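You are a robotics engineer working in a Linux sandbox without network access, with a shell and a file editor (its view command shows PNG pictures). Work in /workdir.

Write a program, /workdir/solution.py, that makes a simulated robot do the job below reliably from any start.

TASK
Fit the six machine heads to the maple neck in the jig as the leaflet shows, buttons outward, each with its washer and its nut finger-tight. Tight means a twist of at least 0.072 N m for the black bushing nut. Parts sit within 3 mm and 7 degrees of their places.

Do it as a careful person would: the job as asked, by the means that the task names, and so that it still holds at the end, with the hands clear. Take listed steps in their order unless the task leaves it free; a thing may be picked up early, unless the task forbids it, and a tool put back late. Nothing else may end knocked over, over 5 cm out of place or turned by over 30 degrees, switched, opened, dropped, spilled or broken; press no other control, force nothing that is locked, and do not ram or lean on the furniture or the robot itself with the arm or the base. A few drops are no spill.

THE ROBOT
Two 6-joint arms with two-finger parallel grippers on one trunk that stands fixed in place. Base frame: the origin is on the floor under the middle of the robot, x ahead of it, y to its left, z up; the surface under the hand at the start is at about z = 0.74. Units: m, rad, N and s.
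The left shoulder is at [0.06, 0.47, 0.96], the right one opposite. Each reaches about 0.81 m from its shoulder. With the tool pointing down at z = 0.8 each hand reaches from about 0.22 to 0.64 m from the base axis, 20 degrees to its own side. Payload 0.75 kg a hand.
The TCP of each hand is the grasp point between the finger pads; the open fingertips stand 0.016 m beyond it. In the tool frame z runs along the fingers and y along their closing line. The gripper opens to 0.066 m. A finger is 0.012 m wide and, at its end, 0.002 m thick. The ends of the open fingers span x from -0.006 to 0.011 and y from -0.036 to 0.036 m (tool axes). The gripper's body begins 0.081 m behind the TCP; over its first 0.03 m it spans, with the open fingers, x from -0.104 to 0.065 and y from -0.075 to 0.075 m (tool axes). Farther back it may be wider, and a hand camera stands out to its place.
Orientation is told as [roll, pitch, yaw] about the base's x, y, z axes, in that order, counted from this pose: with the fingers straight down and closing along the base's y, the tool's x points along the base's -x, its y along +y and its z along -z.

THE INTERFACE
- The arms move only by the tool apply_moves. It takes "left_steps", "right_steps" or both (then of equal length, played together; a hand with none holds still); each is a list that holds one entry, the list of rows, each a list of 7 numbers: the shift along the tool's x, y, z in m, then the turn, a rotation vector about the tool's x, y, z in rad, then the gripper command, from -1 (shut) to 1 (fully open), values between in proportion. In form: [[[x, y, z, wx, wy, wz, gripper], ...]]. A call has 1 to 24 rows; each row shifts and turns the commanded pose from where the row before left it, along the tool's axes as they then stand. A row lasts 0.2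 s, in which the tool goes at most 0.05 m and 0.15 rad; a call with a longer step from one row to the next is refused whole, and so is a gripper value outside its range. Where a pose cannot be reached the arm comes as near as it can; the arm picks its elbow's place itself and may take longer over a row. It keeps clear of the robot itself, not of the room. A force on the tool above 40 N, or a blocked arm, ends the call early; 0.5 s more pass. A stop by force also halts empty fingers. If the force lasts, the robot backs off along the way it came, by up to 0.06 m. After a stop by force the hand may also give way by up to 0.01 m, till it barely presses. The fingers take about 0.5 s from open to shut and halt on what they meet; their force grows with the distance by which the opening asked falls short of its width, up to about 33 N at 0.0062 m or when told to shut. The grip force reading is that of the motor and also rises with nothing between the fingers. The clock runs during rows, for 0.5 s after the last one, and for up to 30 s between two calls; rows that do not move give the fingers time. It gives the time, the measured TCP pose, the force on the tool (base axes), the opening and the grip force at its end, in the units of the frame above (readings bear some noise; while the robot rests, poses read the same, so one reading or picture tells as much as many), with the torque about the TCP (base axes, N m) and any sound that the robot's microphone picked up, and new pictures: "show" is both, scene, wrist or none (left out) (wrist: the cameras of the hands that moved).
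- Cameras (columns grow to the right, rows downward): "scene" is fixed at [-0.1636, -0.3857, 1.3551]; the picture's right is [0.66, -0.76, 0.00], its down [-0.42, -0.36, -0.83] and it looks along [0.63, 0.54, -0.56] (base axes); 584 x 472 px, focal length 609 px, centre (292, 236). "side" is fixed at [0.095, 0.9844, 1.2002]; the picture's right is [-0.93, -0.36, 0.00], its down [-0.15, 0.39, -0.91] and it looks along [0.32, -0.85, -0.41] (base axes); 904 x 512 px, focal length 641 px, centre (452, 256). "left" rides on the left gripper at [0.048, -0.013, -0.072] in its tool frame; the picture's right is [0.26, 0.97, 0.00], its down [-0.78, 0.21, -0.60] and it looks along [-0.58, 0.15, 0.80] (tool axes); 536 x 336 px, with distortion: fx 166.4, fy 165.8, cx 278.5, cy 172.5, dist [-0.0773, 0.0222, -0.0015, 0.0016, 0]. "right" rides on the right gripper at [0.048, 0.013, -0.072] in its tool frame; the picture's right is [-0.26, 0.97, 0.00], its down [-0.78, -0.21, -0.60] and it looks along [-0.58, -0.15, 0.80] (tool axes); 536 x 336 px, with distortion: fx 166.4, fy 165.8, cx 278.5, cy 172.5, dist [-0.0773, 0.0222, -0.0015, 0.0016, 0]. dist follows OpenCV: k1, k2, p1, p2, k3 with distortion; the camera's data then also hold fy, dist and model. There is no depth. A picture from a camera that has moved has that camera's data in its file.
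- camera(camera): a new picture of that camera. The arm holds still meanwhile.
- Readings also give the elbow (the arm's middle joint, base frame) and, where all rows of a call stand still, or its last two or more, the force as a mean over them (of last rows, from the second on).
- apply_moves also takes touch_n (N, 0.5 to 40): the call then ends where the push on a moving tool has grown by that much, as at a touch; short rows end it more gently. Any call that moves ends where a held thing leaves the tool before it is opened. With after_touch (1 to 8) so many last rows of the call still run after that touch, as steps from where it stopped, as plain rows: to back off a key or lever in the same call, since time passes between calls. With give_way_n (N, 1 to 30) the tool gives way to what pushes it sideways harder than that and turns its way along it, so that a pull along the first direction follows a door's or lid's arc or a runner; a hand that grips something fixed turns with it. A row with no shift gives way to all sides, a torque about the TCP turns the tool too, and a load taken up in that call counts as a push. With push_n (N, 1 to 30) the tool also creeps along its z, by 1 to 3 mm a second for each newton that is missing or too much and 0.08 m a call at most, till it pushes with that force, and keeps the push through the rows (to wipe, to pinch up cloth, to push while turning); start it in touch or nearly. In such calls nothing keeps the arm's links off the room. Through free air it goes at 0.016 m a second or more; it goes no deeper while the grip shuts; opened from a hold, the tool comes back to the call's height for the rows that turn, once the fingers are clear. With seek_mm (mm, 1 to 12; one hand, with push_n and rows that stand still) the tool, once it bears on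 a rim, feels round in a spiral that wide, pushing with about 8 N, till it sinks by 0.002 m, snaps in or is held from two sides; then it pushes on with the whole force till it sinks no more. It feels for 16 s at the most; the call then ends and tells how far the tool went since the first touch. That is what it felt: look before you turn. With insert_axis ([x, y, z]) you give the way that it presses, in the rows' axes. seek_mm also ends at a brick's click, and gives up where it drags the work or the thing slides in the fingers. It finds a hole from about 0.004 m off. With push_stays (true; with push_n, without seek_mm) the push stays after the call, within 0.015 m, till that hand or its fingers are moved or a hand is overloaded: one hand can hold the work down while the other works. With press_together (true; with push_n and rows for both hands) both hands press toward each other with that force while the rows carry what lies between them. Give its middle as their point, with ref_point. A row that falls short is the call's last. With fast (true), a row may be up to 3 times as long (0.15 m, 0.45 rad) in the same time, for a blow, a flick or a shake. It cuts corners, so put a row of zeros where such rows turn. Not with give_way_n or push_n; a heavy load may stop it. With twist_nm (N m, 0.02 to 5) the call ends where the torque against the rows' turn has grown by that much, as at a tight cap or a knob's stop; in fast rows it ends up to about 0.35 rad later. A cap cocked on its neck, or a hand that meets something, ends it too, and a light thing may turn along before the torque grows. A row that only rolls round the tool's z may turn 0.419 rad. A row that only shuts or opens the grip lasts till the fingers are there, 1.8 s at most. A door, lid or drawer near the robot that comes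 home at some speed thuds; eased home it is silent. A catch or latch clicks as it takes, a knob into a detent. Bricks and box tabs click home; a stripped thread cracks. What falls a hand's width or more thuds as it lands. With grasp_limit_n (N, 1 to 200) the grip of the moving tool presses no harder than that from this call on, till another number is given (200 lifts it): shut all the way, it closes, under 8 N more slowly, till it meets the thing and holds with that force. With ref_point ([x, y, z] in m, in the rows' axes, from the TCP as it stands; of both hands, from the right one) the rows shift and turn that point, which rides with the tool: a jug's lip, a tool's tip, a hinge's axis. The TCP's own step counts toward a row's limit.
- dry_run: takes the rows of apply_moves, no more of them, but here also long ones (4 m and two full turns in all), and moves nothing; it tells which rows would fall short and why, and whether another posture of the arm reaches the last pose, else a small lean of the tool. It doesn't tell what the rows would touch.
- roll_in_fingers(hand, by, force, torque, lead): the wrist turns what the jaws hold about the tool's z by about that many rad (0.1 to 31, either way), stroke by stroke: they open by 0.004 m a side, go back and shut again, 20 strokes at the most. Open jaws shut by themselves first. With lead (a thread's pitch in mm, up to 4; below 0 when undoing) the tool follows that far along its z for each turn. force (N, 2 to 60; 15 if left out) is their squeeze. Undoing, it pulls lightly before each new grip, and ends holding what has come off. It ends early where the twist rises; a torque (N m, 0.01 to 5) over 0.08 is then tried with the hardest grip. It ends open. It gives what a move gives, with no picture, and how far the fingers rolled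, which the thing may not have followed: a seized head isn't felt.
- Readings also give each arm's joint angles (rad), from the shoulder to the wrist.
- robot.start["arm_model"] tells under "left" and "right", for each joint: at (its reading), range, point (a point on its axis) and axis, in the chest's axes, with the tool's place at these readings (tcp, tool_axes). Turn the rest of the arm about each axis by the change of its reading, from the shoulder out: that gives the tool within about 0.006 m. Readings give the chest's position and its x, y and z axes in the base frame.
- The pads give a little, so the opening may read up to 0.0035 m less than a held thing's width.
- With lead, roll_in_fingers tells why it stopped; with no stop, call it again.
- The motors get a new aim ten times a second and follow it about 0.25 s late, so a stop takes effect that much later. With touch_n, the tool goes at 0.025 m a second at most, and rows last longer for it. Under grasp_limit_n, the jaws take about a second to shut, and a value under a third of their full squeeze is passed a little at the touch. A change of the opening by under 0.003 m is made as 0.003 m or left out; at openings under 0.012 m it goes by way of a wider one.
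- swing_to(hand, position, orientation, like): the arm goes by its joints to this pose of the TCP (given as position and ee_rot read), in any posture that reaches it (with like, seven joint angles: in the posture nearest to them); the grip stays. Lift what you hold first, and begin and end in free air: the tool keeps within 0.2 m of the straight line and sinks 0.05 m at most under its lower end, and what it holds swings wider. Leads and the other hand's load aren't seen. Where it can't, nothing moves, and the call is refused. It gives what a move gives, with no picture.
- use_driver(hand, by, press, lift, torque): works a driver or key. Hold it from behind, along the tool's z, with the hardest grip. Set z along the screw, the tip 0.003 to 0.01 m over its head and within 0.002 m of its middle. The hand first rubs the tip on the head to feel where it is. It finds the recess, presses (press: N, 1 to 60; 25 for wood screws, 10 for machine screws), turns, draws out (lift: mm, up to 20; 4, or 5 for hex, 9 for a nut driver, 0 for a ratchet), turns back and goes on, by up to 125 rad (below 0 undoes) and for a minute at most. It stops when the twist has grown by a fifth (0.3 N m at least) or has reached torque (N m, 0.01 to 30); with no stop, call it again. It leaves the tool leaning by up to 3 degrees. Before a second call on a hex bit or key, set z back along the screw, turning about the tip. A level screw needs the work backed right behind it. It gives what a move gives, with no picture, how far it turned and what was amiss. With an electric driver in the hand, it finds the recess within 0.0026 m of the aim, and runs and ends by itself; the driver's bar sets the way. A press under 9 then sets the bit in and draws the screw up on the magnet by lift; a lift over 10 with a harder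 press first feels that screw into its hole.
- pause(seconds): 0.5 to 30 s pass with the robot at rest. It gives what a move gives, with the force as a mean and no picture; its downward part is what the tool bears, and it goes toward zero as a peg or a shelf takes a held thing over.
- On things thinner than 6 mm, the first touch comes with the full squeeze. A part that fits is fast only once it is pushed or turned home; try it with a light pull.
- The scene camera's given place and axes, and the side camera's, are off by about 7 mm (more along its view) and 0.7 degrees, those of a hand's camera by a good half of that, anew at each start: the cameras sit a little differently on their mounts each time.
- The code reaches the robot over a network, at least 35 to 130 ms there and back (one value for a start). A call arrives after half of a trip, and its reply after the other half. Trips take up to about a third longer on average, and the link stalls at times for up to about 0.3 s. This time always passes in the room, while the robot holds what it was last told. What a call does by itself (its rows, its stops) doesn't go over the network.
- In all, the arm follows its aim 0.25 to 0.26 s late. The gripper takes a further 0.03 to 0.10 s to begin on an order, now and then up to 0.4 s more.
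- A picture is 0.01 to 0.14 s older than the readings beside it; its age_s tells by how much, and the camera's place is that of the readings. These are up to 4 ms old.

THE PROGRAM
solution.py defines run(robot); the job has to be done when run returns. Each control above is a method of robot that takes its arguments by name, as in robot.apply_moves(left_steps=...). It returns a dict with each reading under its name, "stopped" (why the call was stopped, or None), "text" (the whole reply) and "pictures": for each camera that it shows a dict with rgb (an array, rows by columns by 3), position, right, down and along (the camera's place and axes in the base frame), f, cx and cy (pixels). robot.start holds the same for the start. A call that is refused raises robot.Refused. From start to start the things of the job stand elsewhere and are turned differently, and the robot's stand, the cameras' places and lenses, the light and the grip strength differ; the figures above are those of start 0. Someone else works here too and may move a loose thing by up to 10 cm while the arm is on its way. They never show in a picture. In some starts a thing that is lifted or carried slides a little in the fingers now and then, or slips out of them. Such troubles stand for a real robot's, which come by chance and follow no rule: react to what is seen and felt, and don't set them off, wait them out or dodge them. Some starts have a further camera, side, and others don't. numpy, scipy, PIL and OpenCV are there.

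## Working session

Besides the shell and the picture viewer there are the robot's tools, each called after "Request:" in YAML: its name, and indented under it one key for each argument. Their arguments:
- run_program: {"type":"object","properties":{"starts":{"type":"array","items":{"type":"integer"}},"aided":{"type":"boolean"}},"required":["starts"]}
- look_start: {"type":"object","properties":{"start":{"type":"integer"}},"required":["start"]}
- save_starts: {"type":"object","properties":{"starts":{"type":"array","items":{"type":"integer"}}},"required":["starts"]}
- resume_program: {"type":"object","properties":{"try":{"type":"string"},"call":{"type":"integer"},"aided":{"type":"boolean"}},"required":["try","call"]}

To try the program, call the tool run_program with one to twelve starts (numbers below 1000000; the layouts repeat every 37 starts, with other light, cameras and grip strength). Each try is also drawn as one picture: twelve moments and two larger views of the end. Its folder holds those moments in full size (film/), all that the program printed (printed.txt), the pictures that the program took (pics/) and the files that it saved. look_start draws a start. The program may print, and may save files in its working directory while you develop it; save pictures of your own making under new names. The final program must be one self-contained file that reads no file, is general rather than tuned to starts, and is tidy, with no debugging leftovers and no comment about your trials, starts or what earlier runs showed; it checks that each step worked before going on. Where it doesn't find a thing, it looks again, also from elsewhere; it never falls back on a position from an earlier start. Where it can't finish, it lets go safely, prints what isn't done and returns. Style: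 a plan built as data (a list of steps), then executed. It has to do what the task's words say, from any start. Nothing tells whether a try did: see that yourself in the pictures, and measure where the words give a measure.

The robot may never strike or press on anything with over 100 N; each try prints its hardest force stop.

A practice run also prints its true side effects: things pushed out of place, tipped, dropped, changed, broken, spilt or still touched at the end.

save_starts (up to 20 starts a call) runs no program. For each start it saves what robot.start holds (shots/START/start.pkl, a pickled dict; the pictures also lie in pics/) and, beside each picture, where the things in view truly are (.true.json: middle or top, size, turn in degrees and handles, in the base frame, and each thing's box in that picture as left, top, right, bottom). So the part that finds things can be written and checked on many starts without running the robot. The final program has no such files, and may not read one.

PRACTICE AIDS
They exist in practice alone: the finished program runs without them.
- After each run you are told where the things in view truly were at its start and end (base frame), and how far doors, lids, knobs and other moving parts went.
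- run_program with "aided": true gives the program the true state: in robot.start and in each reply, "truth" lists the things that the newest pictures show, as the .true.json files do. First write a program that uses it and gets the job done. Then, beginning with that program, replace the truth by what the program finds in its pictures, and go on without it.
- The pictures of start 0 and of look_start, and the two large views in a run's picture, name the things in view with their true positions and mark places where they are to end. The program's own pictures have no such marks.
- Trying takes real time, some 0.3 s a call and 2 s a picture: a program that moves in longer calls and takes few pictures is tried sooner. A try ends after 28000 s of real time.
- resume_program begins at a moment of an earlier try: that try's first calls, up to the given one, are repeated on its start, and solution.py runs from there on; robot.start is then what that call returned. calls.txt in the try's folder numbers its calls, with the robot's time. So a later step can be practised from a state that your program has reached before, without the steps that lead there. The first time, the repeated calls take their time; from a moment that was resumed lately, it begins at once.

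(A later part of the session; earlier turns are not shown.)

Request:
run_program:
  starts: [1,2,6,7,9,10,12,17,20,25,32,36]
  aided: true

```text
start 1: the program ran to its end; ended at 885 s after 352 calls; force stops 0; side effects: none; picture: runs/026_start1/film.png
truly, at the start (base frame, m): maple guitar neck middle [0.6, 0.222, 0.753], turned -91.0 degrees; black machine head middle [0.301, 0.424, 0.763], turned -56.0 degrees; steel washer middle [0.378, 0.083, 0.741], turned 60.0 degrees; black machine head middle [0.401, 0.395, 0.763], turned -30.0 degrees; steel washer middle [0.334, 0.064, 0.741], turned 92.0 degrees; black machine head middle [0.329, 0.554, 0.763], turned -41.0 degrees; steel washer middle [0.337, 0.002, 0.741], turned 79.0 degrees; black machine head middle [0.265, 0.539, 0.763], turned 162.0 degrees; steel washer middle [0.374, -0.037, 0.741], turned 98.0 degrees; black machine head middle [0.375, 0.317, 0.763], turned 150.0 degrees; steel washer middle [0.284, -0.013, 0.741], turned 85.0 degrees; black machine head middle [0.35, 0.239, 0.763], turned 131.0 degrees; steel washer middle [0.368, -0.132, 0.741], turned 114.0 degrees; black bushing nut middle [0.303, 0.353, 0.743], turned -140.0 degrees; black bushing nut middle [0.337, 0.181, 0.743], turned 149.0 degrees; black bushing nut middle [0.391, 0.145, 0.743], turned -116.0 degrees
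truly, at the end (base frame, m): maple guitar neck middle [0.502, 0.352, 0.769], turned -78.0 degrees; black machine head middle [0.424, 0.005, 0.775], turned 90.0 degrees; steel washer middle [0.378, 0.083, 0.741], turned 60.0 degrees; black machine head middle [0.5, 0.047, 0.775], turned -89.0 degrees; steel washer middle [0.334, 0.064, 0.741], turned 92.0 degrees; black machine head middle [0.424, -0.037, 0.775], turned 91.0 degrees; steel washer middle [0.337, 0.002, 0.741], turned 79.0 degrees; black machine head middle [0.424, 0.047, 0.775], turned 91.0 degrees; steel washer middle [0.374, -0.037, 0.741], turned 98.0 degrees; black machine head middle [0.5, 0.005, 0.775], turned -89.0 degrees; steel washer middle [0.284, -0.013, 0.741], turned 85.0 degrees; black machine head middle [0.499, -0.036, 0.775], turned -90.0 degrees; steel washer middle [0.368, -0.132, 0.741], turned 114.0 degrees; black bushing nut middle [0.303, 0.353, 0.743], turned -140.0 degrees; black bushing nut middle [0.337, 0.181, 0.743], turned 149.0 degrees; black bushing nut middle [0.391, 0.145, 0.743], turned -116.0 degrees
ne
[339]   carried [0.0, 1.4, -1.2] [6.5, 0.7, 2.1] [0.4 4.9 0.9] 13 43.3 None
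[340]   seen [94.4, 117.0, 73.7, -106.8, -12.6, 220.6] expected [0.0, 0.0, 0.0] 0.0 ([38.9, 357.4, 61.5], -77.0, 7)
lay the neck over the posts: the headstock is not in sight
Not done: lay the neck over the posts, align the neck, fit washer 1, fit washer 2, fit washer 3, fit washer 4, fit washer 5, fit washer 6, start nut 1, start nut 2, tighten nut 2, start nut 3, start nut 4, start nut 5, start nut 6
[352] cpu 57
                                                                                                                                                                                                                                                                                                                                                                                                                                                                                                                                                                                                                                                                                                                                                                                                                                                                                                                                                                                                                                                                                                                                                                                                                                                                                                                                                                                                                                                                                                                                                                                                                                                                                                                                                                                                                                                                                                                                                                                                                                                             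                   .

start 2: the program ran to its end; ended at 820 s after 371 calls; force stops 0; side effects: none; picture: runs/026_start2/film.png
truly, at the start (base frame, m): maple guitar neck middle [0.598, 0.178, 0.753], turned -89.0 degrees; black machine head middle [0.285, 0.391, 0.763], turned -6.0 degrees; steel washer middle [0.338, 0.177, 0.741], turned 75.0 degrees; black machine head middle [0.375, 0.625, 0.763], turned -148.0 degrees; steel washer middle [0.342, 0.084, 0.741], turned 83.0 degrees; black machine head middle [0.317, 0.455, 0.763], turned 75.0 degrees; steel washer middle [0.363, 0.003, 0.741], turned 75.0 degrees; black machine head middle [0.371, 0.34, 0.763], turned -37.0 degrees; steel washer middle [0.358, -0.053, 0.741], turned 88.0 degrees; black machine head middle [0.346, 0.521, 0.763], turned 160.0 degrees; steel washer middle [0.356, 0.045, 0.741], turned 110.0 degrees; black machine head middle [0.309, 0.269, 0.763], turned -36.0 degrees; steel washer middle [0.349, -0.096, 0.741], turned 95.0 degrees; black bushing nut middle [0.323, 0.216, 0.743], turned -80.0 degrees; black bushing nut middle [0.379, 0.246, 0.743], turned -150.0 degrees; black bushing nut middle [0.398, 0.067, 0.743], turned 45.0 degrees
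truly, at the end (base frame, m): maple guitar neck middle [0.505, 0.358, 0.77], turned -77.0 degrees; black machine head middle [0.425, 0.005, 0.775], turned 90.0 degrees; steel washer middle [0.338, 0.177, 0.741], turned 75.0 degrees; black machine head middle [0.5, -0.037, 0.775], turned -90.0 degrees; steel washer middle [0.342, 0.084, 0.741], turned 83.0 degrees; black machine head middle [0.5, 0.005, 0.775], turned -89.0 degrees; steel washer middle [0.363, 0.003, 0.741], turned 75.0 degrees; black machine head middle [0.499, 0.047, 0.775], turned -90.0 degrees; steel washer middle [0.358, -0.053, 0.741], turned 88.0 degrees; black machine head middle [0.424, 0.046, 0.775], turned 91.0 degrees; steel washer middle [0.356, 0.045, 0.741], turned 110.0 degrees; black machine head middle [0.424, -0.037, 0.775], turned 90.0 degrees; steel washer middle [0.349, -0.096, 0.741], turned 95.0 degrees; black bushing nut middle [0.323, 0.216, 0.743], turned -80.0 degrees; black bushing nut middle [0.379, 0.246, 0.743], turned -150.0 degrees; black bushing nut middle [0.398, 0.067, 0.743], turned 45.0 degrees
[358]   carried [1.5, 1.4, 0.7] [6.9, -2.4, 4.8] [-0.3  4.7  0. ] 15 44.7 None
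[359]   seen [99.8, 123.5, 75.6, -107.9, -16.8, 236.7] expected [0.0, 0.0, 0.0] 0.0 ([46.9, 360.4, 62.8], -76.0, 7)
lay the neck over the posts: the headstock is not in sight
Not done: lay the neck over the posts, align the neck, fit washer 1, fit washer 2, fit washer 3, fit washer 4, fit washer 5, fit washer 6, start nut 1, start nut 2, tighten nut 2, start nut 3, start nut 4, start nut 5, start nut 6
[371] cpu 29
                                                                                                                                                                                                                                                                                                                                                                                                                                                                                                                                                                                                                                                                                                                                                                                                                                                                                                                                                                                                                                                                                                                                                                                                                                                                                                                                                                                                                                                                                                                                                                                                                                                                                                                                                                                                                                                                                                                                                                                                                                                             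                   .

start 6: the program ran to its end; ended at 501 s after 176 calls; force stops 0; side effects: none; picture: runs/026_start6/film.png
truly, at the start (base frame, m): maple guitar neck middle [0.651, 0.089, 0.753], turned -90.0 degrees; black machine head middle [0.414, 0.42, 0.763], turned -113.0 degrees; steel washer middle [0.345, 0.089, 0.746], turned 88.0 degrees; black machine head middle [0.412, 0.303, 0.763], turned -8.0 degrees; steel washer middle [0.406, 0.06, 0.741], turned 73.0 degrees; black machine head middle [0.363, 0.37, 0.763], turned 89.0 degrees; steel washer middle [0.332, -0.024, 0.741], turned 96.0 degrees; black machine head middle [0.397, 0.496, 0.763], turned 18.0 degrees; steel washer middle [0.423, 0.024, 0.741], turned 85.0 degrees; black machine head middle [0.43, 0.222, 0.763], turned 27.0 degrees; steel washer middle [0.332, -0.06, 0.741], turned 82.0 degrees; black machine head middle [0.415, -0.111, 0.763], turned -47.0 degrees; steel washer middle [0.391, -0.177, 0.741], turned 118.0 degrees; black bushing nut middle [0.369, 0.271, 0.743], turned -52.0 degrees; black bushing nut middle [0.441, 0.059, 0.743], turned 171.0 degrees; black bushing nut middle [0.352, 0.158, 0.743], turned -96.0 degrees
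truly, at the end (base frame, m): maple guitar neck middle [0.651, 0.089, 0.753], turned -90.0 degrees; black machine head middle [0.414, 0.42, 0.763], turned -113.0 degrees; steel washer middle [0.345, 0.089, 0.746], turned 88.0 degrees; black machine head middle [0.412, 0.303, 0.763], turned -8.0 degrees; steel washer middle [0.406, 0.06, 0.741], turned 73.0 degrees; black machine head middle [0.363, 0.37, 0.763], turned 89.0 degrees; steel washer middle [0.332, -0.024, 0.741], turned 96.0 degrees; black machine head middle [0.397, 0.496, 0.763], turned 18.0 degrees; steel washer middle [0.423, 0.024, 0.741], turned 85.0 degrees; black machine head middle [0.43, 0.222, 0.763], turned 27.0 degrees; steel washer middle [0.332, -0.06, 0.741], turned 82.0 degrees; black machine head middle [0.547, -0.135, 0.776], turned -82.0 degrees; steel washer middle [0.391, -0.177, 0.741], turned 118.0 degrees; black bushing nut middle [0.369, 0.271, 0.743], turned -52.0 degrees; black bushing nut middle [0.441, 0.059, 0.743], turned 171.0 degrees; black bushing nut middle [0.352, 0.158, 0.743], turned -96.0 degrees
t64(0.82))]
seat machine head 1: the fingers missed the machine head
seat machine head 1: no machine head is found within reach
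Not done: seat machine head 1, seat machine head 2, seat machine head 3, seat machine head 4, seat machine head 5, seat machine head 6, lay the neck over the posts, align the neck, fit washer 1, fit washer 2, fit washer 3, fit washer 4, fit washer 5, fit washer 6, start nut 1, start nut 2, tighten nut 2, start nut 3, start nut 4, start nut 5, start nut 6
[176] cpu 54
                                                                                                                                                                                                                                                                                                                                                                                                                                                                                                                                                                                                                                                                                                                                                                                                                                                                                                                                                                                                                                                                                                                                                                                                                                                                                                                                                                                                                                                                                                                                                                                                                                                                                                                                                                                                                                                                                                                                                                                                                                                                                .

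start 7: the program ran to its end; ended at 612 s after 198 calls; force stops 0; side effects: none; picture: runs/026_start7/film.png
truly, at the start (base frame, m): maple guitar neck middle [0.734, 0.256, 0.753], turned -89.0 degrees; black machine head middle [0.565, 0.598, 0.763], turned -127.0 degrees; steel washer middle [0.531, 0.184, 0.741], turned 79.0 degrees; black machine head middle [0.486, 0.253, 0.763], turned -166.0 degrees; steel washer middle [0.49, 0.006, 0.741], turned 89.0 degrees; black machine head middle [0.506, 0.347, 0.763], turned -26.0 degrees; steel washer middle [0.486, 0.118, 0.741], turned 111.0 degrees; black machine head middle [0.423, 0.254, 0.763], turned -79.0 degrees; steel washer middle [0.488, -0.068, 0.741], turned 95.0 degrees; black machine head middle [0.441, 0.425, 0.763], turned 102.0 degrees; steel washer middle [0.43, -0.046, 0.741], turned 88.0 degrees; black machine head middle [0.5, 0.457, 0.763], turned -8.0 degrees; steel washer middle [0.49, -0.186, 0.741], turned 60.0 degrees; black bushing nut middle [0.516, -0.028, 0.743], turned 179.0 degrees; black bushing nut middle [0.452, 0.184, 0.743], turned -155.0 degrees; black bushing nut middle [0.531, 0.121, 0.743], turned -150.0 degrees
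truly, at the end (base frame, m): maple guitar neck middle [0.734, 0.256, 0.753], turned -89.0 degrees; black machine head middle [0.565, 0.598, 0.763], turned -127.0 degrees; steel washer middle [0.531, 0.184, 0.741], turned 79.0 degrees; black machine head middle [0.486, 0.253, 0.763], turned -166.0 degrees; steel washer middle [0.49, 0.006, 0.741], turned 89.0 degrees; black machine head middle [0.65, -0.044, 0.775], turned -88.0 degrees; steel washer middle [0.486, 0.118, 0.741], turned 111.0 degrees; black machine head middle [0.65, -0.087, 0.775], turned -92.0 degrees; steel washer middle [0.488, -0.068, 0.741], turned 95.0 degrees; black machine head middle [0.441, 0.425, 0.763], turned 102.0 degrees; steel washer middle [0.43, -0.046, 0.741], turned 88.0 degrees; black machine head middle [0.5, 0.457, 0.763], turned -8.0 degrees; steel washer middle [0.49, -0.186, 0.741], turned 60.0 degrees; black bushing nut middle [0.516, -0.028, 0.743], turned 179.0 degrees; black bushing nut middle [0.452, 0.184, 0.743], turned -155.0 degrees; black bushing nut middle [0.531, 0.121, 0.743], turned -150.0 degrees
''), ('nut', [-89.3, -96.2, 0.0], np.float64(0.89), ''), ('nut', [-117.3, 201.0, -0.3], np.float64(0.81), '')]
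seat machine head 3: no machine head is found within reach
Not done: seat machine head 3, seat machine head 4, seat machine head 5, seat machine head 6, lay the neck over the posts, align the neck, fit washer 1, fit washer 2, fit washer 3, fit washer 4, fit washer 5, fit washer 6, start nut 1, start nut 2, tighten nut 2, start nut 3, start nut 4, start nut 5, start nut 6
[198] cpu 51
                                                                                                                                                                                                                                                                                                                                                                                                                                                                                                                                                                                                                                                                                                                                                                                                                                                                                                                                                                                                                                                                                                                                                                                                                                                                                                                                                                                                                                                                                                                                                                                                                                                                                                                                                                                                                                                                                                                                                                                                                                                                                .

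start 9: the program ran to its end; ended at 637 s after 260 calls; force stops 4, the hardest at 42 N; side effects: none; picture: runs/026_start9/film.png
truly, at the start (base frame, m): maple guitar neck middle [0.684, 0.269, 0.753], turned -90.0 degrees; black machine head middle [0.42, 0.556, 0.763], turned 43.0 degrees; steel washer middle [0.48, 0.149, 0.741], turned 110.0 degrees; black machine head middle [0.368, 0.569, 0.763], turned 176.0 degrees; steel washer middle [0.476, 0.249, 0.741], turned 76.0 degrees; black machine head middle [0.475, 0.616, 0.763], turned 103.0 degrees; steel washer middle [0.431, 0.177, 0.741], turned 80.0 degrees; black machine head middle [0.48, 0.433, 0.763], turned -144.0 degrees; steel washer middle [0.365, 0.065, 0.741], turned 89.0 degrees; black machine head middle [0.416, 0.288, 0.763], turned -24.0 degrees; steel washer middle [0.456, 0.059, 0.741], turned 79.0 degrees; black machine head middle [0.383, 0.362, 0.763], turned 41.0 degrees; steel washer middle [0.4, -0.068, 0.741], turned 93.0 degrees; black bushing nut middle [0.434, 0.223, 0.743], turned 178.0 degrees; black bushing nut middle [0.451, 0.019, 0.743], turned 126.0 degrees; black bushing nut middle [0.457, -0.04, 0.743], turned -151.0 degrees
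truly, at the end (base frame, m): maple guitar neck middle [0.684, 0.269, 0.753], turned -90.0 degrees; black machine head middle [0.636, 0.082, 0.754], turned -178.0 degrees; steel washer middle [0.48, 0.149, 0.741], turned 110.0 degrees; black machine head middle [0.368, 0.569, 0.763], turned 176.0 degrees; steel washer middle [0.476, 0.249, 0.741], turned 76.0 degrees; black machine head middle [0.605, 0.092, 0.767], turned -131.0 degrees; steel washer middle [0.431, 0.177, 0.741], turned 80.0 degrees; black machine head middle [0.6, 0.013, 0.775], turned -92.0 degrees; steel washer middle [0.365, 0.065, 0.741], turned 89.0 degrees; black machine head middle [0.599, 0.069, 0.761], turned 85.0 degrees; steel washer middle [0.456, 0.059, 0.741], turned 79.0 degrees; black machine head middle [0.383, 0.362, 0.763], turned 41.0 degrees; steel washer middle [0.4, -0.068, 0.741], turned 93.0 degrees; black bushing nut middle [0.434, 0.223, 0.743], turned 178.0 degrees; black bushing nut middle [0.451, 0.019, 0.743], turned 126.0 degrees; black bushing nut middle [0.457, -0.04, 0.743], turned -151.0 degrees
looked round [21.9, -0.2, 14.3] [3, 0, 0] [('sher', [-82.3, 94.8, -0.5], np.float64(1.0))]
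seat machine head 2: the machine head is not where it was
Not done: seat machine head 2, seat machine head 3, seat machine head 4, seat machine head 5, seat machine head 6, lay the neck over the posts, align the neck, fit washer 1, fit washer 2, fit washer 3, fit washer 4, fit washer 5, fit washer 6, start nut 1, start nut 2, tighten nut 2, start nut 3, start nut 4, start nut 5, start nut 6
[260] cpu 39
                                                                                                                                                                                                                                                                                                                                                                                                                                                                                                                                                                                                                                                                                                                                                                                                                                                                                                                                                                                                                                                                                                                                                                                                                                                                                                                                                                                                                                                                                                                                                                                                                                                                                                                                                                                                                                                                                                                                                                                                                                                                         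       .

start 10: the program ran to its end; ended at 893 s after 412 calls; force stops 0; side effects: none; picture: runs/026_start10/film.png
truly, at the start (base frame, m): maple guitar neck middle [0.531, 0.169, 0.753], turned -92.0 degrees; black machine head middle [0.41, 0.657, 0.763], turned 135.0 degrees; steel washer middle [0.336, 0.159, 0.741], turned 121.0 degrees; black machine head middle [0.278, 0.317, 0.763], turned 167.0 degrees; steel washer middle [0.218, 0.137, 0.741], turned 84.0 degrees; black machine head middle [0.281, 0.23, 0.763], turned 174.0 degrees; steel washer middle [0.314, 0.018, 0.741], turned 105.0 degrees; black machine head middle [0.253, 0.5, 0.763], turned 29.0 degrees; steel washer middle [0.233, 0.016, 0.741], turned 87.0 degrees; black machine head middle [0.289, 0.147, 0.763], turned 170.0 degrees; steel washer middle [0.292, -0.032, 0.741], turned 68.0 degrees; black machine head middle [0.294, 0.429, 0.763], turned 152.0 degrees; steel washer middle [0.36, -0.112, 0.741], turned 111.0 degrees; black bushing nut middle [0.325, 0.199, 0.743], turned 15.0 degrees; black bushing nut middle [0.32, 0.3, 0.743], turned 32.0 degrees; black bushing nut middle [0.296, -0.086, 0.743], turned -34.0 degrees
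truly, at the end (base frame, m): maple guitar neck middle [0.448, 0.356, 0.771], turned -78.0 degrees; black machine head middle [0.449, 0.047, 0.775], turned -90.0 degrees; steel washer middle [0.336, 0.159, 0.741], turned 121.0 degrees; black machine head middle [0.374, 0.005, 0.775], turned 91.0 degrees; steel washer middle [0.218, 0.137, 0.741], turned 84.0 degrees; black machine head middle [0.452, 0.0, 0.779], turned -94.0 degrees; steel washer middle [0.314, 0.018, 0.741], turned 105.0 degrees; black machine head middle [0.374, -0.037, 0.775], turned 90.0 degrees; steel washer middle [0.233, 0.016, 0.741], turned 87.0 degrees; black machine head middle [0.449, -0.037, 0.775], turned -90.0 degrees; steel washer middle [0.292, -0.032, 0.741], turned 68.0 degrees; black machine head middle [0.375, 0.047, 0.775], turned 91.0 degrees; steel washer middle [0.36, -0.112, 0.741], turned 111.0 degrees; black bushing nut middle [0.325, 0.199, 0.743], turned 15.0 degrees; black bushing nut middle [0.32, 0.3, 0.743], turned 32.0 degrees; black bushing nut middle [0.296, -0.086, 0.743], turned -34.0 degrees

[399]   carried [0.7, 0.7, -1.2] [6.7, -2.2, -4.7] [0.2 3.8 0.1] 12 43.5 None
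[400]   seen [93.9, 120.9, 73.7, -107.8, -15.8, 224.0] expected [0.0, 0.0, 0.0] 0.0 ([41.8, 353.2, 62.2], -77.0, 7)
lay the neck over the posts: the headstock is not in sight
Not done: lay the neck over the posts, align the neck, fit washer 1, fit washer 2, fit washer 3, fit washer 4, fit washer 5, fit washer 6, start nut 1, start nut 2, tighten nut 2, start nut 3, start nut 4, start nut 5, start nut 6
[412] cpu 31
                                                                                                                                                                                                                                                                                                                                                                                                                                                                                                                                                                                                                                                                                                                                                                                                                                                                                                                                                                                                                                                                                                                                                                                                                                                                                                                                                                                                                                                                                                                                                                                                                                                                                                                                                                                                                                                                                                                                                                                                                                                             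                   .

start 12: the program ran to its end; ended at 922 s after 419 calls; force stops 0; side effects: none; picture: runs/026_start12/film.png
truly, at the start (base frame, m): maple guitar neck middle [0.637, 0.219, 0.753], turned -86.0 degrees; black machine head middle [0.388, 0.482, 0.763], turned -94.0 degrees; steel washer middle [0.323, 0.146, 0.741], turned 82.0 degrees; black machine head middle [0.405, 0.29, 0.763], turned -25.0 degrees; steel washer middle [0.345, 0.101, 0.741], turned 96.0 degrees; black machine head middle [0.431, 0.148, 0.763], turned 159.0 degrees; steel washer middle [0.346, -0.041, 0.749], turned 91.0 degrees; black machine head middle [0.437, 0.216, 0.763], turned -58.0 degrees; steel washer middle [0.418, -0.123, 0.741], turned 93.0 degrees; black machine head middle [0.402, 0.063, 0.763], turned -162.0 degrees; steel washer middle [0.428, -0.163, 0.741], turned 118.0 degrees; black machine head middle [0.362, 0.379, 0.763], turned 37.0 degrees; steel washer middle [0.464, -0.241, 0.741], turned 119.0 degrees; black bushing nut middle [0.395, -0.054, 0.743], turned 23.0 degrees; black bushing nut middle [0.338, -0.236, 0.743], turned -1.0 degrees; black bushing nut middle [0.352, 0.294, 0.743], turned 173.0 degrees
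truly, at the end (base frame, m): maple guitar neck middle [0.561, 0.263, 0.77], turned -75.0 degrees; black machine head middle [0.474, -0.138, 0.775], turned 90.0 degrees; steel washer middle [0.323, 0.146, 0.741], turned 82.0 degrees; black machine head middle [0.474, -0.095, 0.775], turned 90.0 degrees; steel washer middle [0.345, 0.101, 0.741], turned 96.0 degrees; black machine head middle [0.55, -0.053, 0.775], turned -89.0 degrees; steel washer middle [0.346, -0.041, 0.749], turned 91.0 degrees; black machine head middle [0.55, -0.095, 0.775], turned -89.0 degrees; steel washer middle [0.418, -0.123, 0.741], turned 93.0 degrees; black machine head middle [0.55, -0.137, 0.775], turned -91.0 degrees; steel washer middle [0.428, -0.163, 0.741], turned 118.0 degrees; black machine head middle [0.475, -0.053, 0.775], turned 90.0 degrees; steel washer middle [0.464, -0.241, 0.741], turned 119.0 degrees; black bushing nut middle [0.395, -0.054, 0.743], turned 23.0 degrees; black bushing nut middle [0.338, -0.236, 0.743], turned -1.0 degrees; black bushing nut middle [0.352, 0.294, 0.743], turned 173.0 degrees

[406]   carried [0.1, 1.3, -3.7] [7.8, 2.2, -0.0] [0.4 5.1 0.3] 18 43.0 None
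[407]   seen [111.0, 130.2, 70.9, -107.1, -14.3, 266.7] expected [0.0, 0.0, 0.0] 0.0 ([49.4, 366.2, 59.7], -75.0, 6)
lay the neck over the posts: the headstock is not in sight
Not done: lay the neck over the posts, align the neck, fit washer 1, fit washer 2, fit washer 3, fit washer 4, fit washer 5, fit washer 6, start nut 1, start nut 2, tighten nut 2, start nut 3, start nut 4, start nut 5, start nut 6
[419] cpu 59
                                                                                                                                                                                                                                                                                                                                                                                                                                                                                                                                                                                                                                                                                                                                                                                                                                                                                                                                                                                                                                                                                                                                                                                                                                                                                                                                                                                                                                                                                                                                                                                                                                                                                                                                                                                                                                                                                                                                                                                                                                                            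                    .

start 17: the program ran to its end; ended at 1303 s after 580 calls; force stops 0; side effects: none; picture: runs/026_start17/film.png
truly, at the start (base frame, m): maple guitar neck middle [0.671, 0.176, 0.753], turned -88.0 degrees; black machine head middle [0.462, 0.351, 0.763], turned -17.0 degrees; steel washer middle [0.463, 0.062, 0.741], turned 118.0 degrees; black machine head middle [0.448, 0.24, 0.763], turned 98.0 degrees; steel washer middle [0.438, 0.017, 0.741], turned 89.0 degrees; black machine head middle [0.427, 0.442, 0.763], turned -26.0 degrees; steel washer middle [0.398, 0.019, 0.749], turned 90.0 degrees; black machine head middle [0.408, 0.286, 0.763], turned -82.0 degrees; steel washer middle [0.398, -0.042, 0.749], turned 94.0 degrees; black machine head middle [0.486, 0.144, 0.763], turned 16.0 degrees; steel washer middle [0.398, -0.077, 0.749], turned 90.0 degrees; black machine head middle [0.369, 0.179, 0.763], turned 95.0 degrees; steel washer middle [0.495, -0.165, 0.741], turned 69.0 degrees; black bushing nut middle [0.396, 0.224, 0.743], turned -94.0 degrees; black bushing nut middle [0.435, 0.145, 0.743], turned 17.0 degrees; black bushing nut middle [0.451, -0.027, 0.743], turned 119.0 degrees
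truly, at the end (base frame, m): maple guitar neck middle [0.56, 0.193, 0.778], turned -90.0 degrees; black machine head middle [0.6, -0.045, 0.775], turned -90.0 degrees; steel washer middle [0.584, -0.046, 0.78], turned 99.0 degrees; black machine head middle [0.524, -0.004, 0.775], turned 90.0 degrees; steel washer middle [0.604, -0.131, 0.741], turned -143.0 degrees; black machine head middle [0.6, -0.087, 0.775], turned -90.0 degrees; steel washer middle [0.584, -0.002, 0.78], turned 112.0 degrees; black machine head middle [0.525, -0.045, 0.775], turned 90.0 degrees; steel washer middle [0.54, -0.088, 0.78], turned 122.0 degrees; black machine head middle [0.638, -0.012, 0.767], turned -74.0 degrees; steel washer middle [0.541, -0.046, 0.78], turned 112.0 degrees; black machine head middle [0.524, -0.088, 0.775], turned 90.0 degrees; steel washer middle [0.584, -0.088, 0.78], turned 63.0 degrees; black bushing nut middle [0.396, 0.224, 0.743], turned -94.0 degrees; black bushing nut middle [0.435, 0.145, 0.743], turned 17.0 degrees; black bushing nut middle [0.451, -0.027, 0.743], turned 119.0 degrees
1] [('nut', [-164.9, 269.2, 0.1], np.float64(0.93), ''), ('sher', [42.2, -86.2, 0.1], np.float64(0.92), ''), ('nut', [-138.8, -142.8, -1.0], np.float64(0.92), ''), ('nut', [-207.8, 87.3, 0.4], np.float64(0.89), ''), ('nut', [-110.3, 18.2, -0.0], np.float64(0.85), ''), ('nut', [-114.3, -88.6, -1.2], np.float64(0.81), '')]
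fit washer 6: no washer is found within reach
Not done: fit washer 6, start nut 1, start nut 2, tighten nut 2, start nut 3, start nut 4, start nut 5, start nut 6
[580] cpu 66
                                                                                                                                                                                                                                                                                                                                                                                                                                                                                                                                                                                                                                                                                                                                                                                                                                                                                                                                                                                                                                                                                                                                                                                                                                                                                                                                                                                                                                                                                                                                                                                                                                                                                                                                                                                                                                                                                                                                                                                                                                                                                .

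start 20: the program ran to its end; ended at 1070 s after 513 calls; force stops 0; side effects: none; picture: runs/026_start20/film.png
truly, at the start (base frame, m): maple guitar neck middle [0.534, 0.248, 0.753], turned -87.0 degrees; black machine head middle [0.262, 0.639, 0.763], turned 104.0 degrees; steel washer middle [0.221, 0.241, 0.741], turned 69.0 degrees; black machine head middle [0.265, 0.484, 0.763], turned 85.0 degrees; steel washer middle [0.305, 0.02, 0.741], turned 101.0 degrees; black machine head middle [0.318, 0.432, 0.763], turned 90.0 degrees; steel washer middle [0.333, 0.072, 0.741], turned 65.0 degrees; black machine head middle [0.279, 0.282, 0.763], turned -75.0 degrees; steel washer middle [0.345, 0.116, 0.741], turned 86.0 degrees; black machine head middle [0.351, 0.59, 0.763], turned 109.0 degrees; steel washer middle [0.282, -0.043, 0.741], turned 81.0 degrees; black machine head middle [0.309, 0.183, 0.763], turned 61.0 degrees; steel washer middle [0.238, -0.095, 0.745], turned 101.0 degrees; black bushing nut middle [0.301, 0.118, 0.743], turned -127.0 degrees; black bushing nut middle [0.344, 0.308, 0.743], turned 51.0 degrees; black bushing nut middle [0.323, 0.233, 0.743], turned 10.0 degrees
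truly, at the end (base frame, m): maple guitar neck middle [0.457, 0.357, 0.77], turned -75.0 degrees; black machine head middle [0.449, -0.037, 0.775], turned -89.0 degrees; steel washer middle [0.221, 0.241, 0.741], turned 69.0 degrees; black machine head middle [0.375, 0.047, 0.775], turned 90.0 degrees; steel washer middle [0.305, 0.02, 0.741], turned 101.0 degrees; black machine head middle [0.375, 0.005, 0.775], turned 90.0 degrees; steel washer middle [0.333, 0.072, 0.741], turned 65.0 degrees; black machine head middle [0.45, 0.05, 0.777], turned -91.0 degrees; steel washer middle [0.345, 0.116, 0.741], turned 86.0 degrees; black machine head middle [0.45, 0.005, 0.775], turned -89.0 degrees; steel washer middle [0.282, -0.043, 0.741], turned 81.0 degrees; black machine head middle [0.375, -0.037, 0.775], turned 91.0 degrees; steel washer middle [0.238, -0.095, 0.745], turned 101.0 degrees; black bushing nut middle [0.301, 0.118, 0.743], turned -127.0 degrees; black bushing nut middle [0.344, 0.308, 0.743], turned 51.0 degrees; black bushing nut middle [0.323, 0.233, 0.743], turned 10.0 degrees
]   carried [1.0, 0.5, -1.0] [8.5, -1.1, 2.4] [-0.1  4.2 -0. ] 14 42.5 None
[501]   seen [110.4, 126.3, 71.8, -104.9, -15.0, 257.2] expected [3.1, 2.4, -1.8] 0.47 ([44.4, 358.5, 61.6], -75.0, 6)
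lay the neck over the posts: the headstock is not in sight
Not done: lay the neck over the posts, align the neck, fit washer 1, fit washer 2, fit washer 3, fit washer 4, fit washer 5, fit washer 6, start nut 1, start nut 2, tighten nut 2, start nut 3, start nut 4, start nut 5, start nut 6
[513] cpu 63
                                                                                                                                                                                                                                                                                                                                                                                                                                                                                                                                                                                                                                                                                                                                                                                                                                                                                                                                                                                                                                                                                                                                                                                                                                                                                                                                                                                                                                                                                                                                                                                                                                                                                                                                                                                                                                                                                                                                                                                                                                                                                .

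start 25: the program ran to its end; ended at 1022 s after 471 calls; force stops 0; side effects: none; picture: runs/026_start25/film.png
truly, at the start (base frame, m): maple guitar neck middle [0.684, 0.216, 0.753], turned -91.0 degrees; black machine head middle [0.38, 0.325, 0.763], turned -18.0 degrees; steel washer middle [0.469, 0.055, 0.741], turned 58.0 degrees; black machine head middle [0.394, 0.44, 0.763], turned 89.0 degrees; steel washer middle [0.452, 0.16, 0.741], turned 117.0 degrees; black machine head middle [0.45, 0.574, 0.763], turned 159.0 degrees; steel washer middle [0.412, 0.067, 0.741], turned 90.0 degrees; black machine head middle [0.449, 0.478, 0.763], turned 3.0 degrees; steel washer middle [0.369, 0.091, 0.741], turned 90.0 degrees; black machine head middle [0.446, 0.308, 0.763], turned -77.0 degrees; steel washer middle [0.479, -0.008, 0.741], turned 110.0 degrees; black machine head middle [0.412, 0.393, 0.763], turned -87.0 degrees; steel washer middle [0.383, -0.067, 0.741], turned 81.0 degrees; black bushing nut middle [0.447, -0.098, 0.743], turned 16.0 degrees; black bushing nut middle [0.499, 0.267, 0.743], turned 96.0 degrees; black bushing nut middle [0.486, -0.135, 0.743], turned -38.0 degrees
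truly, at the end (base frame, m): maple guitar neck middle [0.561, 0.244, 0.778], turned -90.0 degrees; black machine head middle [0.6, -0.037, 0.775], turned -89.0 degrees; steel washer middle [0.469, 0.055, 0.741], turned 58.0 degrees; black machine head middle [0.525, -0.037, 0.775], turned 90.0 degrees; steel washer middle [0.452, 0.16, 0.741], turned 117.0 degrees; black machine head middle [0.524, 0.005, 0.775], turned 90.0 degrees; steel washer middle [0.412, 0.067, 0.741], turned 90.0 degrees; black machine head middle [0.6, 0.047, 0.775], turned -90.0 degrees; steel washer middle [0.369, 0.091, 0.741], turned 90.0 degrees; black machine head middle [0.524, 0.047, 0.775], turned 89.0 degrees; steel washer middle [0.479, -0.008, 0.741], turned 110.0 degrees; black machine head middle [0.6, 0.005, 0.775], turned -91.0 degrees; steel washer middle [0.383, -0.067, 0.741], turned 81.0 degrees; black bushing nut middle [0.447, -0.098, 0.743], turned 16.0 degrees; black bushing nut middle [0.499, 0.267, 0.743], turned 96.0 degrees; black bushing nut middle [0.486, -0.135, 0.743], turned -38.0 degrees
] [-0.4, 239.8, 23.3] 0.54 ([1.4, 237.4, 37.5], -90.0, 0)
align the neck: the neck does not lie on the machine heads
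[468] aligned? [0.9, -0.3, 25.1, -7.2, -15.7, 4.4] [-0.2, 239.7, 23.4] 0.54 ([1.4, 237.4, 37.5], -90.0, 0)
align the neck: the neck does not lie on the machine heads
Not done: align the neck, fit washer 1, fit washer 2, fit washer 3, fit washer 4, fit washer 5, fit washer 6, start nut 1, start nut 2, tighten nut 2, start nut 3, start nut 4, start nut 5, start nut 6
[471] cpu 47
                                                                                                                                                                                                                                                                                                                                                                                                                                                                                                                                                                                                                                                                                                                                                                                                                                                                                                                                                                                                                                                                                                                                                                                                                                                                                                                                                                                                                                                                                                                                                                                                                                                                                                                                                                                                                                                                                                                                                                                                                                                                                .

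start 32: the program ran to its end; ended at 1627 s after 483 calls; force stops 0; side effects: none; picture: runs/026_start32/film.png
truly, at the start (base frame, m): maple guitar neck middle [0.573, 0.335, 0.753], turned -87.0 degrees; black machine head middle [0.321, 0.501, 0.763], turned -161.0 degrees; steel washer middle [0.274, 0.279, 0.741], turned 97.0 degrees; black machine head middle [0.372, 0.263, 0.763], turned 94.0 degrees; steel washer middle [0.299, 0.176, 0.749], turned 87.0 degrees; black machine head middle [0.312, 0.59, 0.763], turned 149.0 degrees; steel washer middle [0.342, 0.099, 0.741], turned 92.0 degrees; black machine head middle [0.372, 0.626, 0.763], turned -1.0 degrees; steel washer middle [0.342, -0.006, 0.741], turned 95.0 degrees; black machine head middle [0.396, 0.435, 0.763], turned 28.0 degrees; steel washer middle [0.338, -0.045, 0.741], turned 65.0 degrees; black machine head middle [0.353, 0.154, 0.763], turned -107.0 degrees; steel washer middle [0.33, -0.09, 0.741], turned 92.0 degrees; black bushing nut middle [0.343, 0.316, 0.743], turned -163.0 degrees; black bushing nut middle [0.401, 0.34, 0.743], turned -43.0 degrees; black bushing nut middle [0.38, 0.074, 0.743], turned 31.0 degrees
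truly, at the end (base frame, m): maple guitar neck middle [0.573, 0.335, 0.753], turned -87.0 degrees; black machine head middle [0.502, 0.09, 0.779], turned -89.0 degrees; steel washer middle [0.274, 0.279, 0.741], turned 97.0 degrees; black machine head middle [0.424, 0.012, 0.775], turned 94.0 degrees; steel washer middle [0.299, 0.176, 0.749], turned 87.0 degrees; black machine head middle [0.424, 0.055, 0.775], turned 91.0 degrees; steel washer middle [0.342, 0.099, 0.741], turned 92.0 degrees; black machine head middle [0.5, 0.055, 0.775], turned -91.0 degrees; steel washer middle [0.342, -0.006, 0.741], turned 95.0 degrees; black machine head middle [0.505, 0.008, 0.78], turned -106.0 degrees; steel washer middle [0.338, -0.045, 0.741], turned 65.0 degrees; black machine head middle [0.504, -0.052, 0.75], turned -5.0 degrees; steel washer middle [0.33, -0.09, 0.741], turned 92.0 degrees; black bushing nut middle [0.343, 0.316, 0.743], turned -163.0 degrees; black bushing nut middle [0.401, 0.34, 0.743], turned -43.0 degrees; black bushing nut middle [0.38, 0.074, 0.743], turned 31.0 degrees
(0.97), ''), ('nut', [-118.7, 260.7, -0.7], np.float64(0.91), ''), ('nut', [-81.7, 19.4, -0.2], np.float64(0.87), ''), ('nut', [-119.5, -20.4, -0.5], np.float64(0.81), '')]
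seat machine head 6: no machine head is found within reach
Not done: seat machine head 6, lay the neck over the posts, align the neck, fit washer 1, fit washer 2, fit washer 3, fit washer 4, fit washer 5, fit washer 6, start nut 1, start nut 2, tighten nut 2, start nut 3, start nut 4, start nut 5, start nut 6
[483] cpu 161
                                                                                                                                                                                                                                                                                                                                                                                                                                                                                                                                                                                                                                                                                                                                                                                                                                                                                                                                                                                                                                                                                                                                                                                                                                                                                                                                                                                                                                                                                                                                                                                                                                                                                                                                                                                                                                                                                                                                                                                                                                                                                .

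start 36: the program ran to its end; ended at 752 s after 314 calls; force stops 0; side effects: none; picture: runs/026_start36/film.png
truly, at the start (base frame, m): maple guitar neck middle [0.685, 0.206, 0.753], turned -90.0 degrees; black machine head middle [0.427, 0.281, 0.763], turned 171.0 degrees; steel washer middle [0.463, 0.102, 0.741], turned 87.0 degrees; black machine head middle [0.447, 0.51, 0.763], turned -128.0 degrees; steel washer middle [0.453, 0.143, 0.741], turned 81.0 degrees; black machine head middle [0.432, 0.608, 0.763], turned 142.0 degrees; steel washer middle [0.472, -0.019, 0.741], turned 108.0 degrees; black machine head middle [0.395, 0.391, 0.763], turned -155.0 degrees; steel washer middle [0.437, 0.02, 0.741], turned 95.0 degrees; black machine head middle [0.46, 0.389, 0.763], turned 1.0 degrees; steel washer middle [0.472, -0.101, 0.741], turned 108.0 degrees; black machine head middle [0.391, 0.21, 0.763], turned 76.0 degrees; steel washer middle [0.412, -0.134, 0.741], turned 76.0 degrees; black bushing nut middle [0.443, 0.055, 0.743], turned 94.0 degrees; black bushing nut middle [0.479, 0.032, 0.743], turned -108.0 degrees; black bushing nut middle [0.479, 0.316, 0.743], turned 95.0 degrees
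truly, at the end (base frame, m): maple guitar neck middle [0.561, 0.243, 0.778], turned -90.0 degrees; black machine head middle [0.6, -0.037, 0.775], turned -88.0 degrees; steel washer middle [0.463, 0.102, 0.741], turned 87.0 degrees; black machine head middle [0.599, 0.047, 0.775], turned -90.0 degrees; steel washer middle [0.453, 0.143, 0.741], turned 81.0 degrees; black machine head middle [0.524, 0.047, 0.775], turned 90.0 degrees; steel washer middle [0.472, -0.019, 0.741], turned 108.0 degrees; black machine head middle [0.524, -0.037, 0.775], turned 90.0 degrees; steel washer middle [0.437, 0.02, 0.741], turned 95.0 degrees; black machine head middle [0.6, 0.005, 0.775], turned -89.0 degrees; steel washer middle [0.472, -0.101, 0.741], turned 108.0 degrees; black machine head middle [0.524, 0.004, 0.775], turned 90.0 degrees; steel washer middle [0.412, -0.134, 0.741], turned 76.0 degrees; black bushing nut middle [0.443, 0.055, 0.743], turned 94.0 degrees; black bushing nut middle [0.479, 0.032, 0.743], turned -108.0 degrees; black bushing nut middle [0.479, 0.316, 0.743], turned 95.0 degrees
 [-1.1, 239.1, 24.3] 0.48 ([-2.3, 246.9, 38.3], -90.0, 0)
align the neck: the neck does not lie on the machine heads
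[311] aligned? [0.4, -0.9, 25.7, -7.1, -8.6, 5.8] [-1.0, 239.1, 24.0] 0.47 ([-2.3, 246.9, 38.3], -90.0, 0)
align the neck: the neck does not lie on the machine heads
Not done: align the neck, fit washer 1, fit washer 2, fit washer 3, fit washer 4, fit washer 5, fit washer 6, start nut 1, start nut 2, tighten nut 2, start nut 3, start nut 4, start nut 5, start nut 6
[314] cpu 58
                                                                                                                                                                                                                                                                                                                                                                                                                                                                                                                                                                                                                                                                                                                                                                                                                                                                                                                                                                                                                                                                                                                                                                                                                                                                                                                                                                                                                                                                                                                                                                                                                                                                                                                                                                                                                                                                                                                                                                                                                                                                                .
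```

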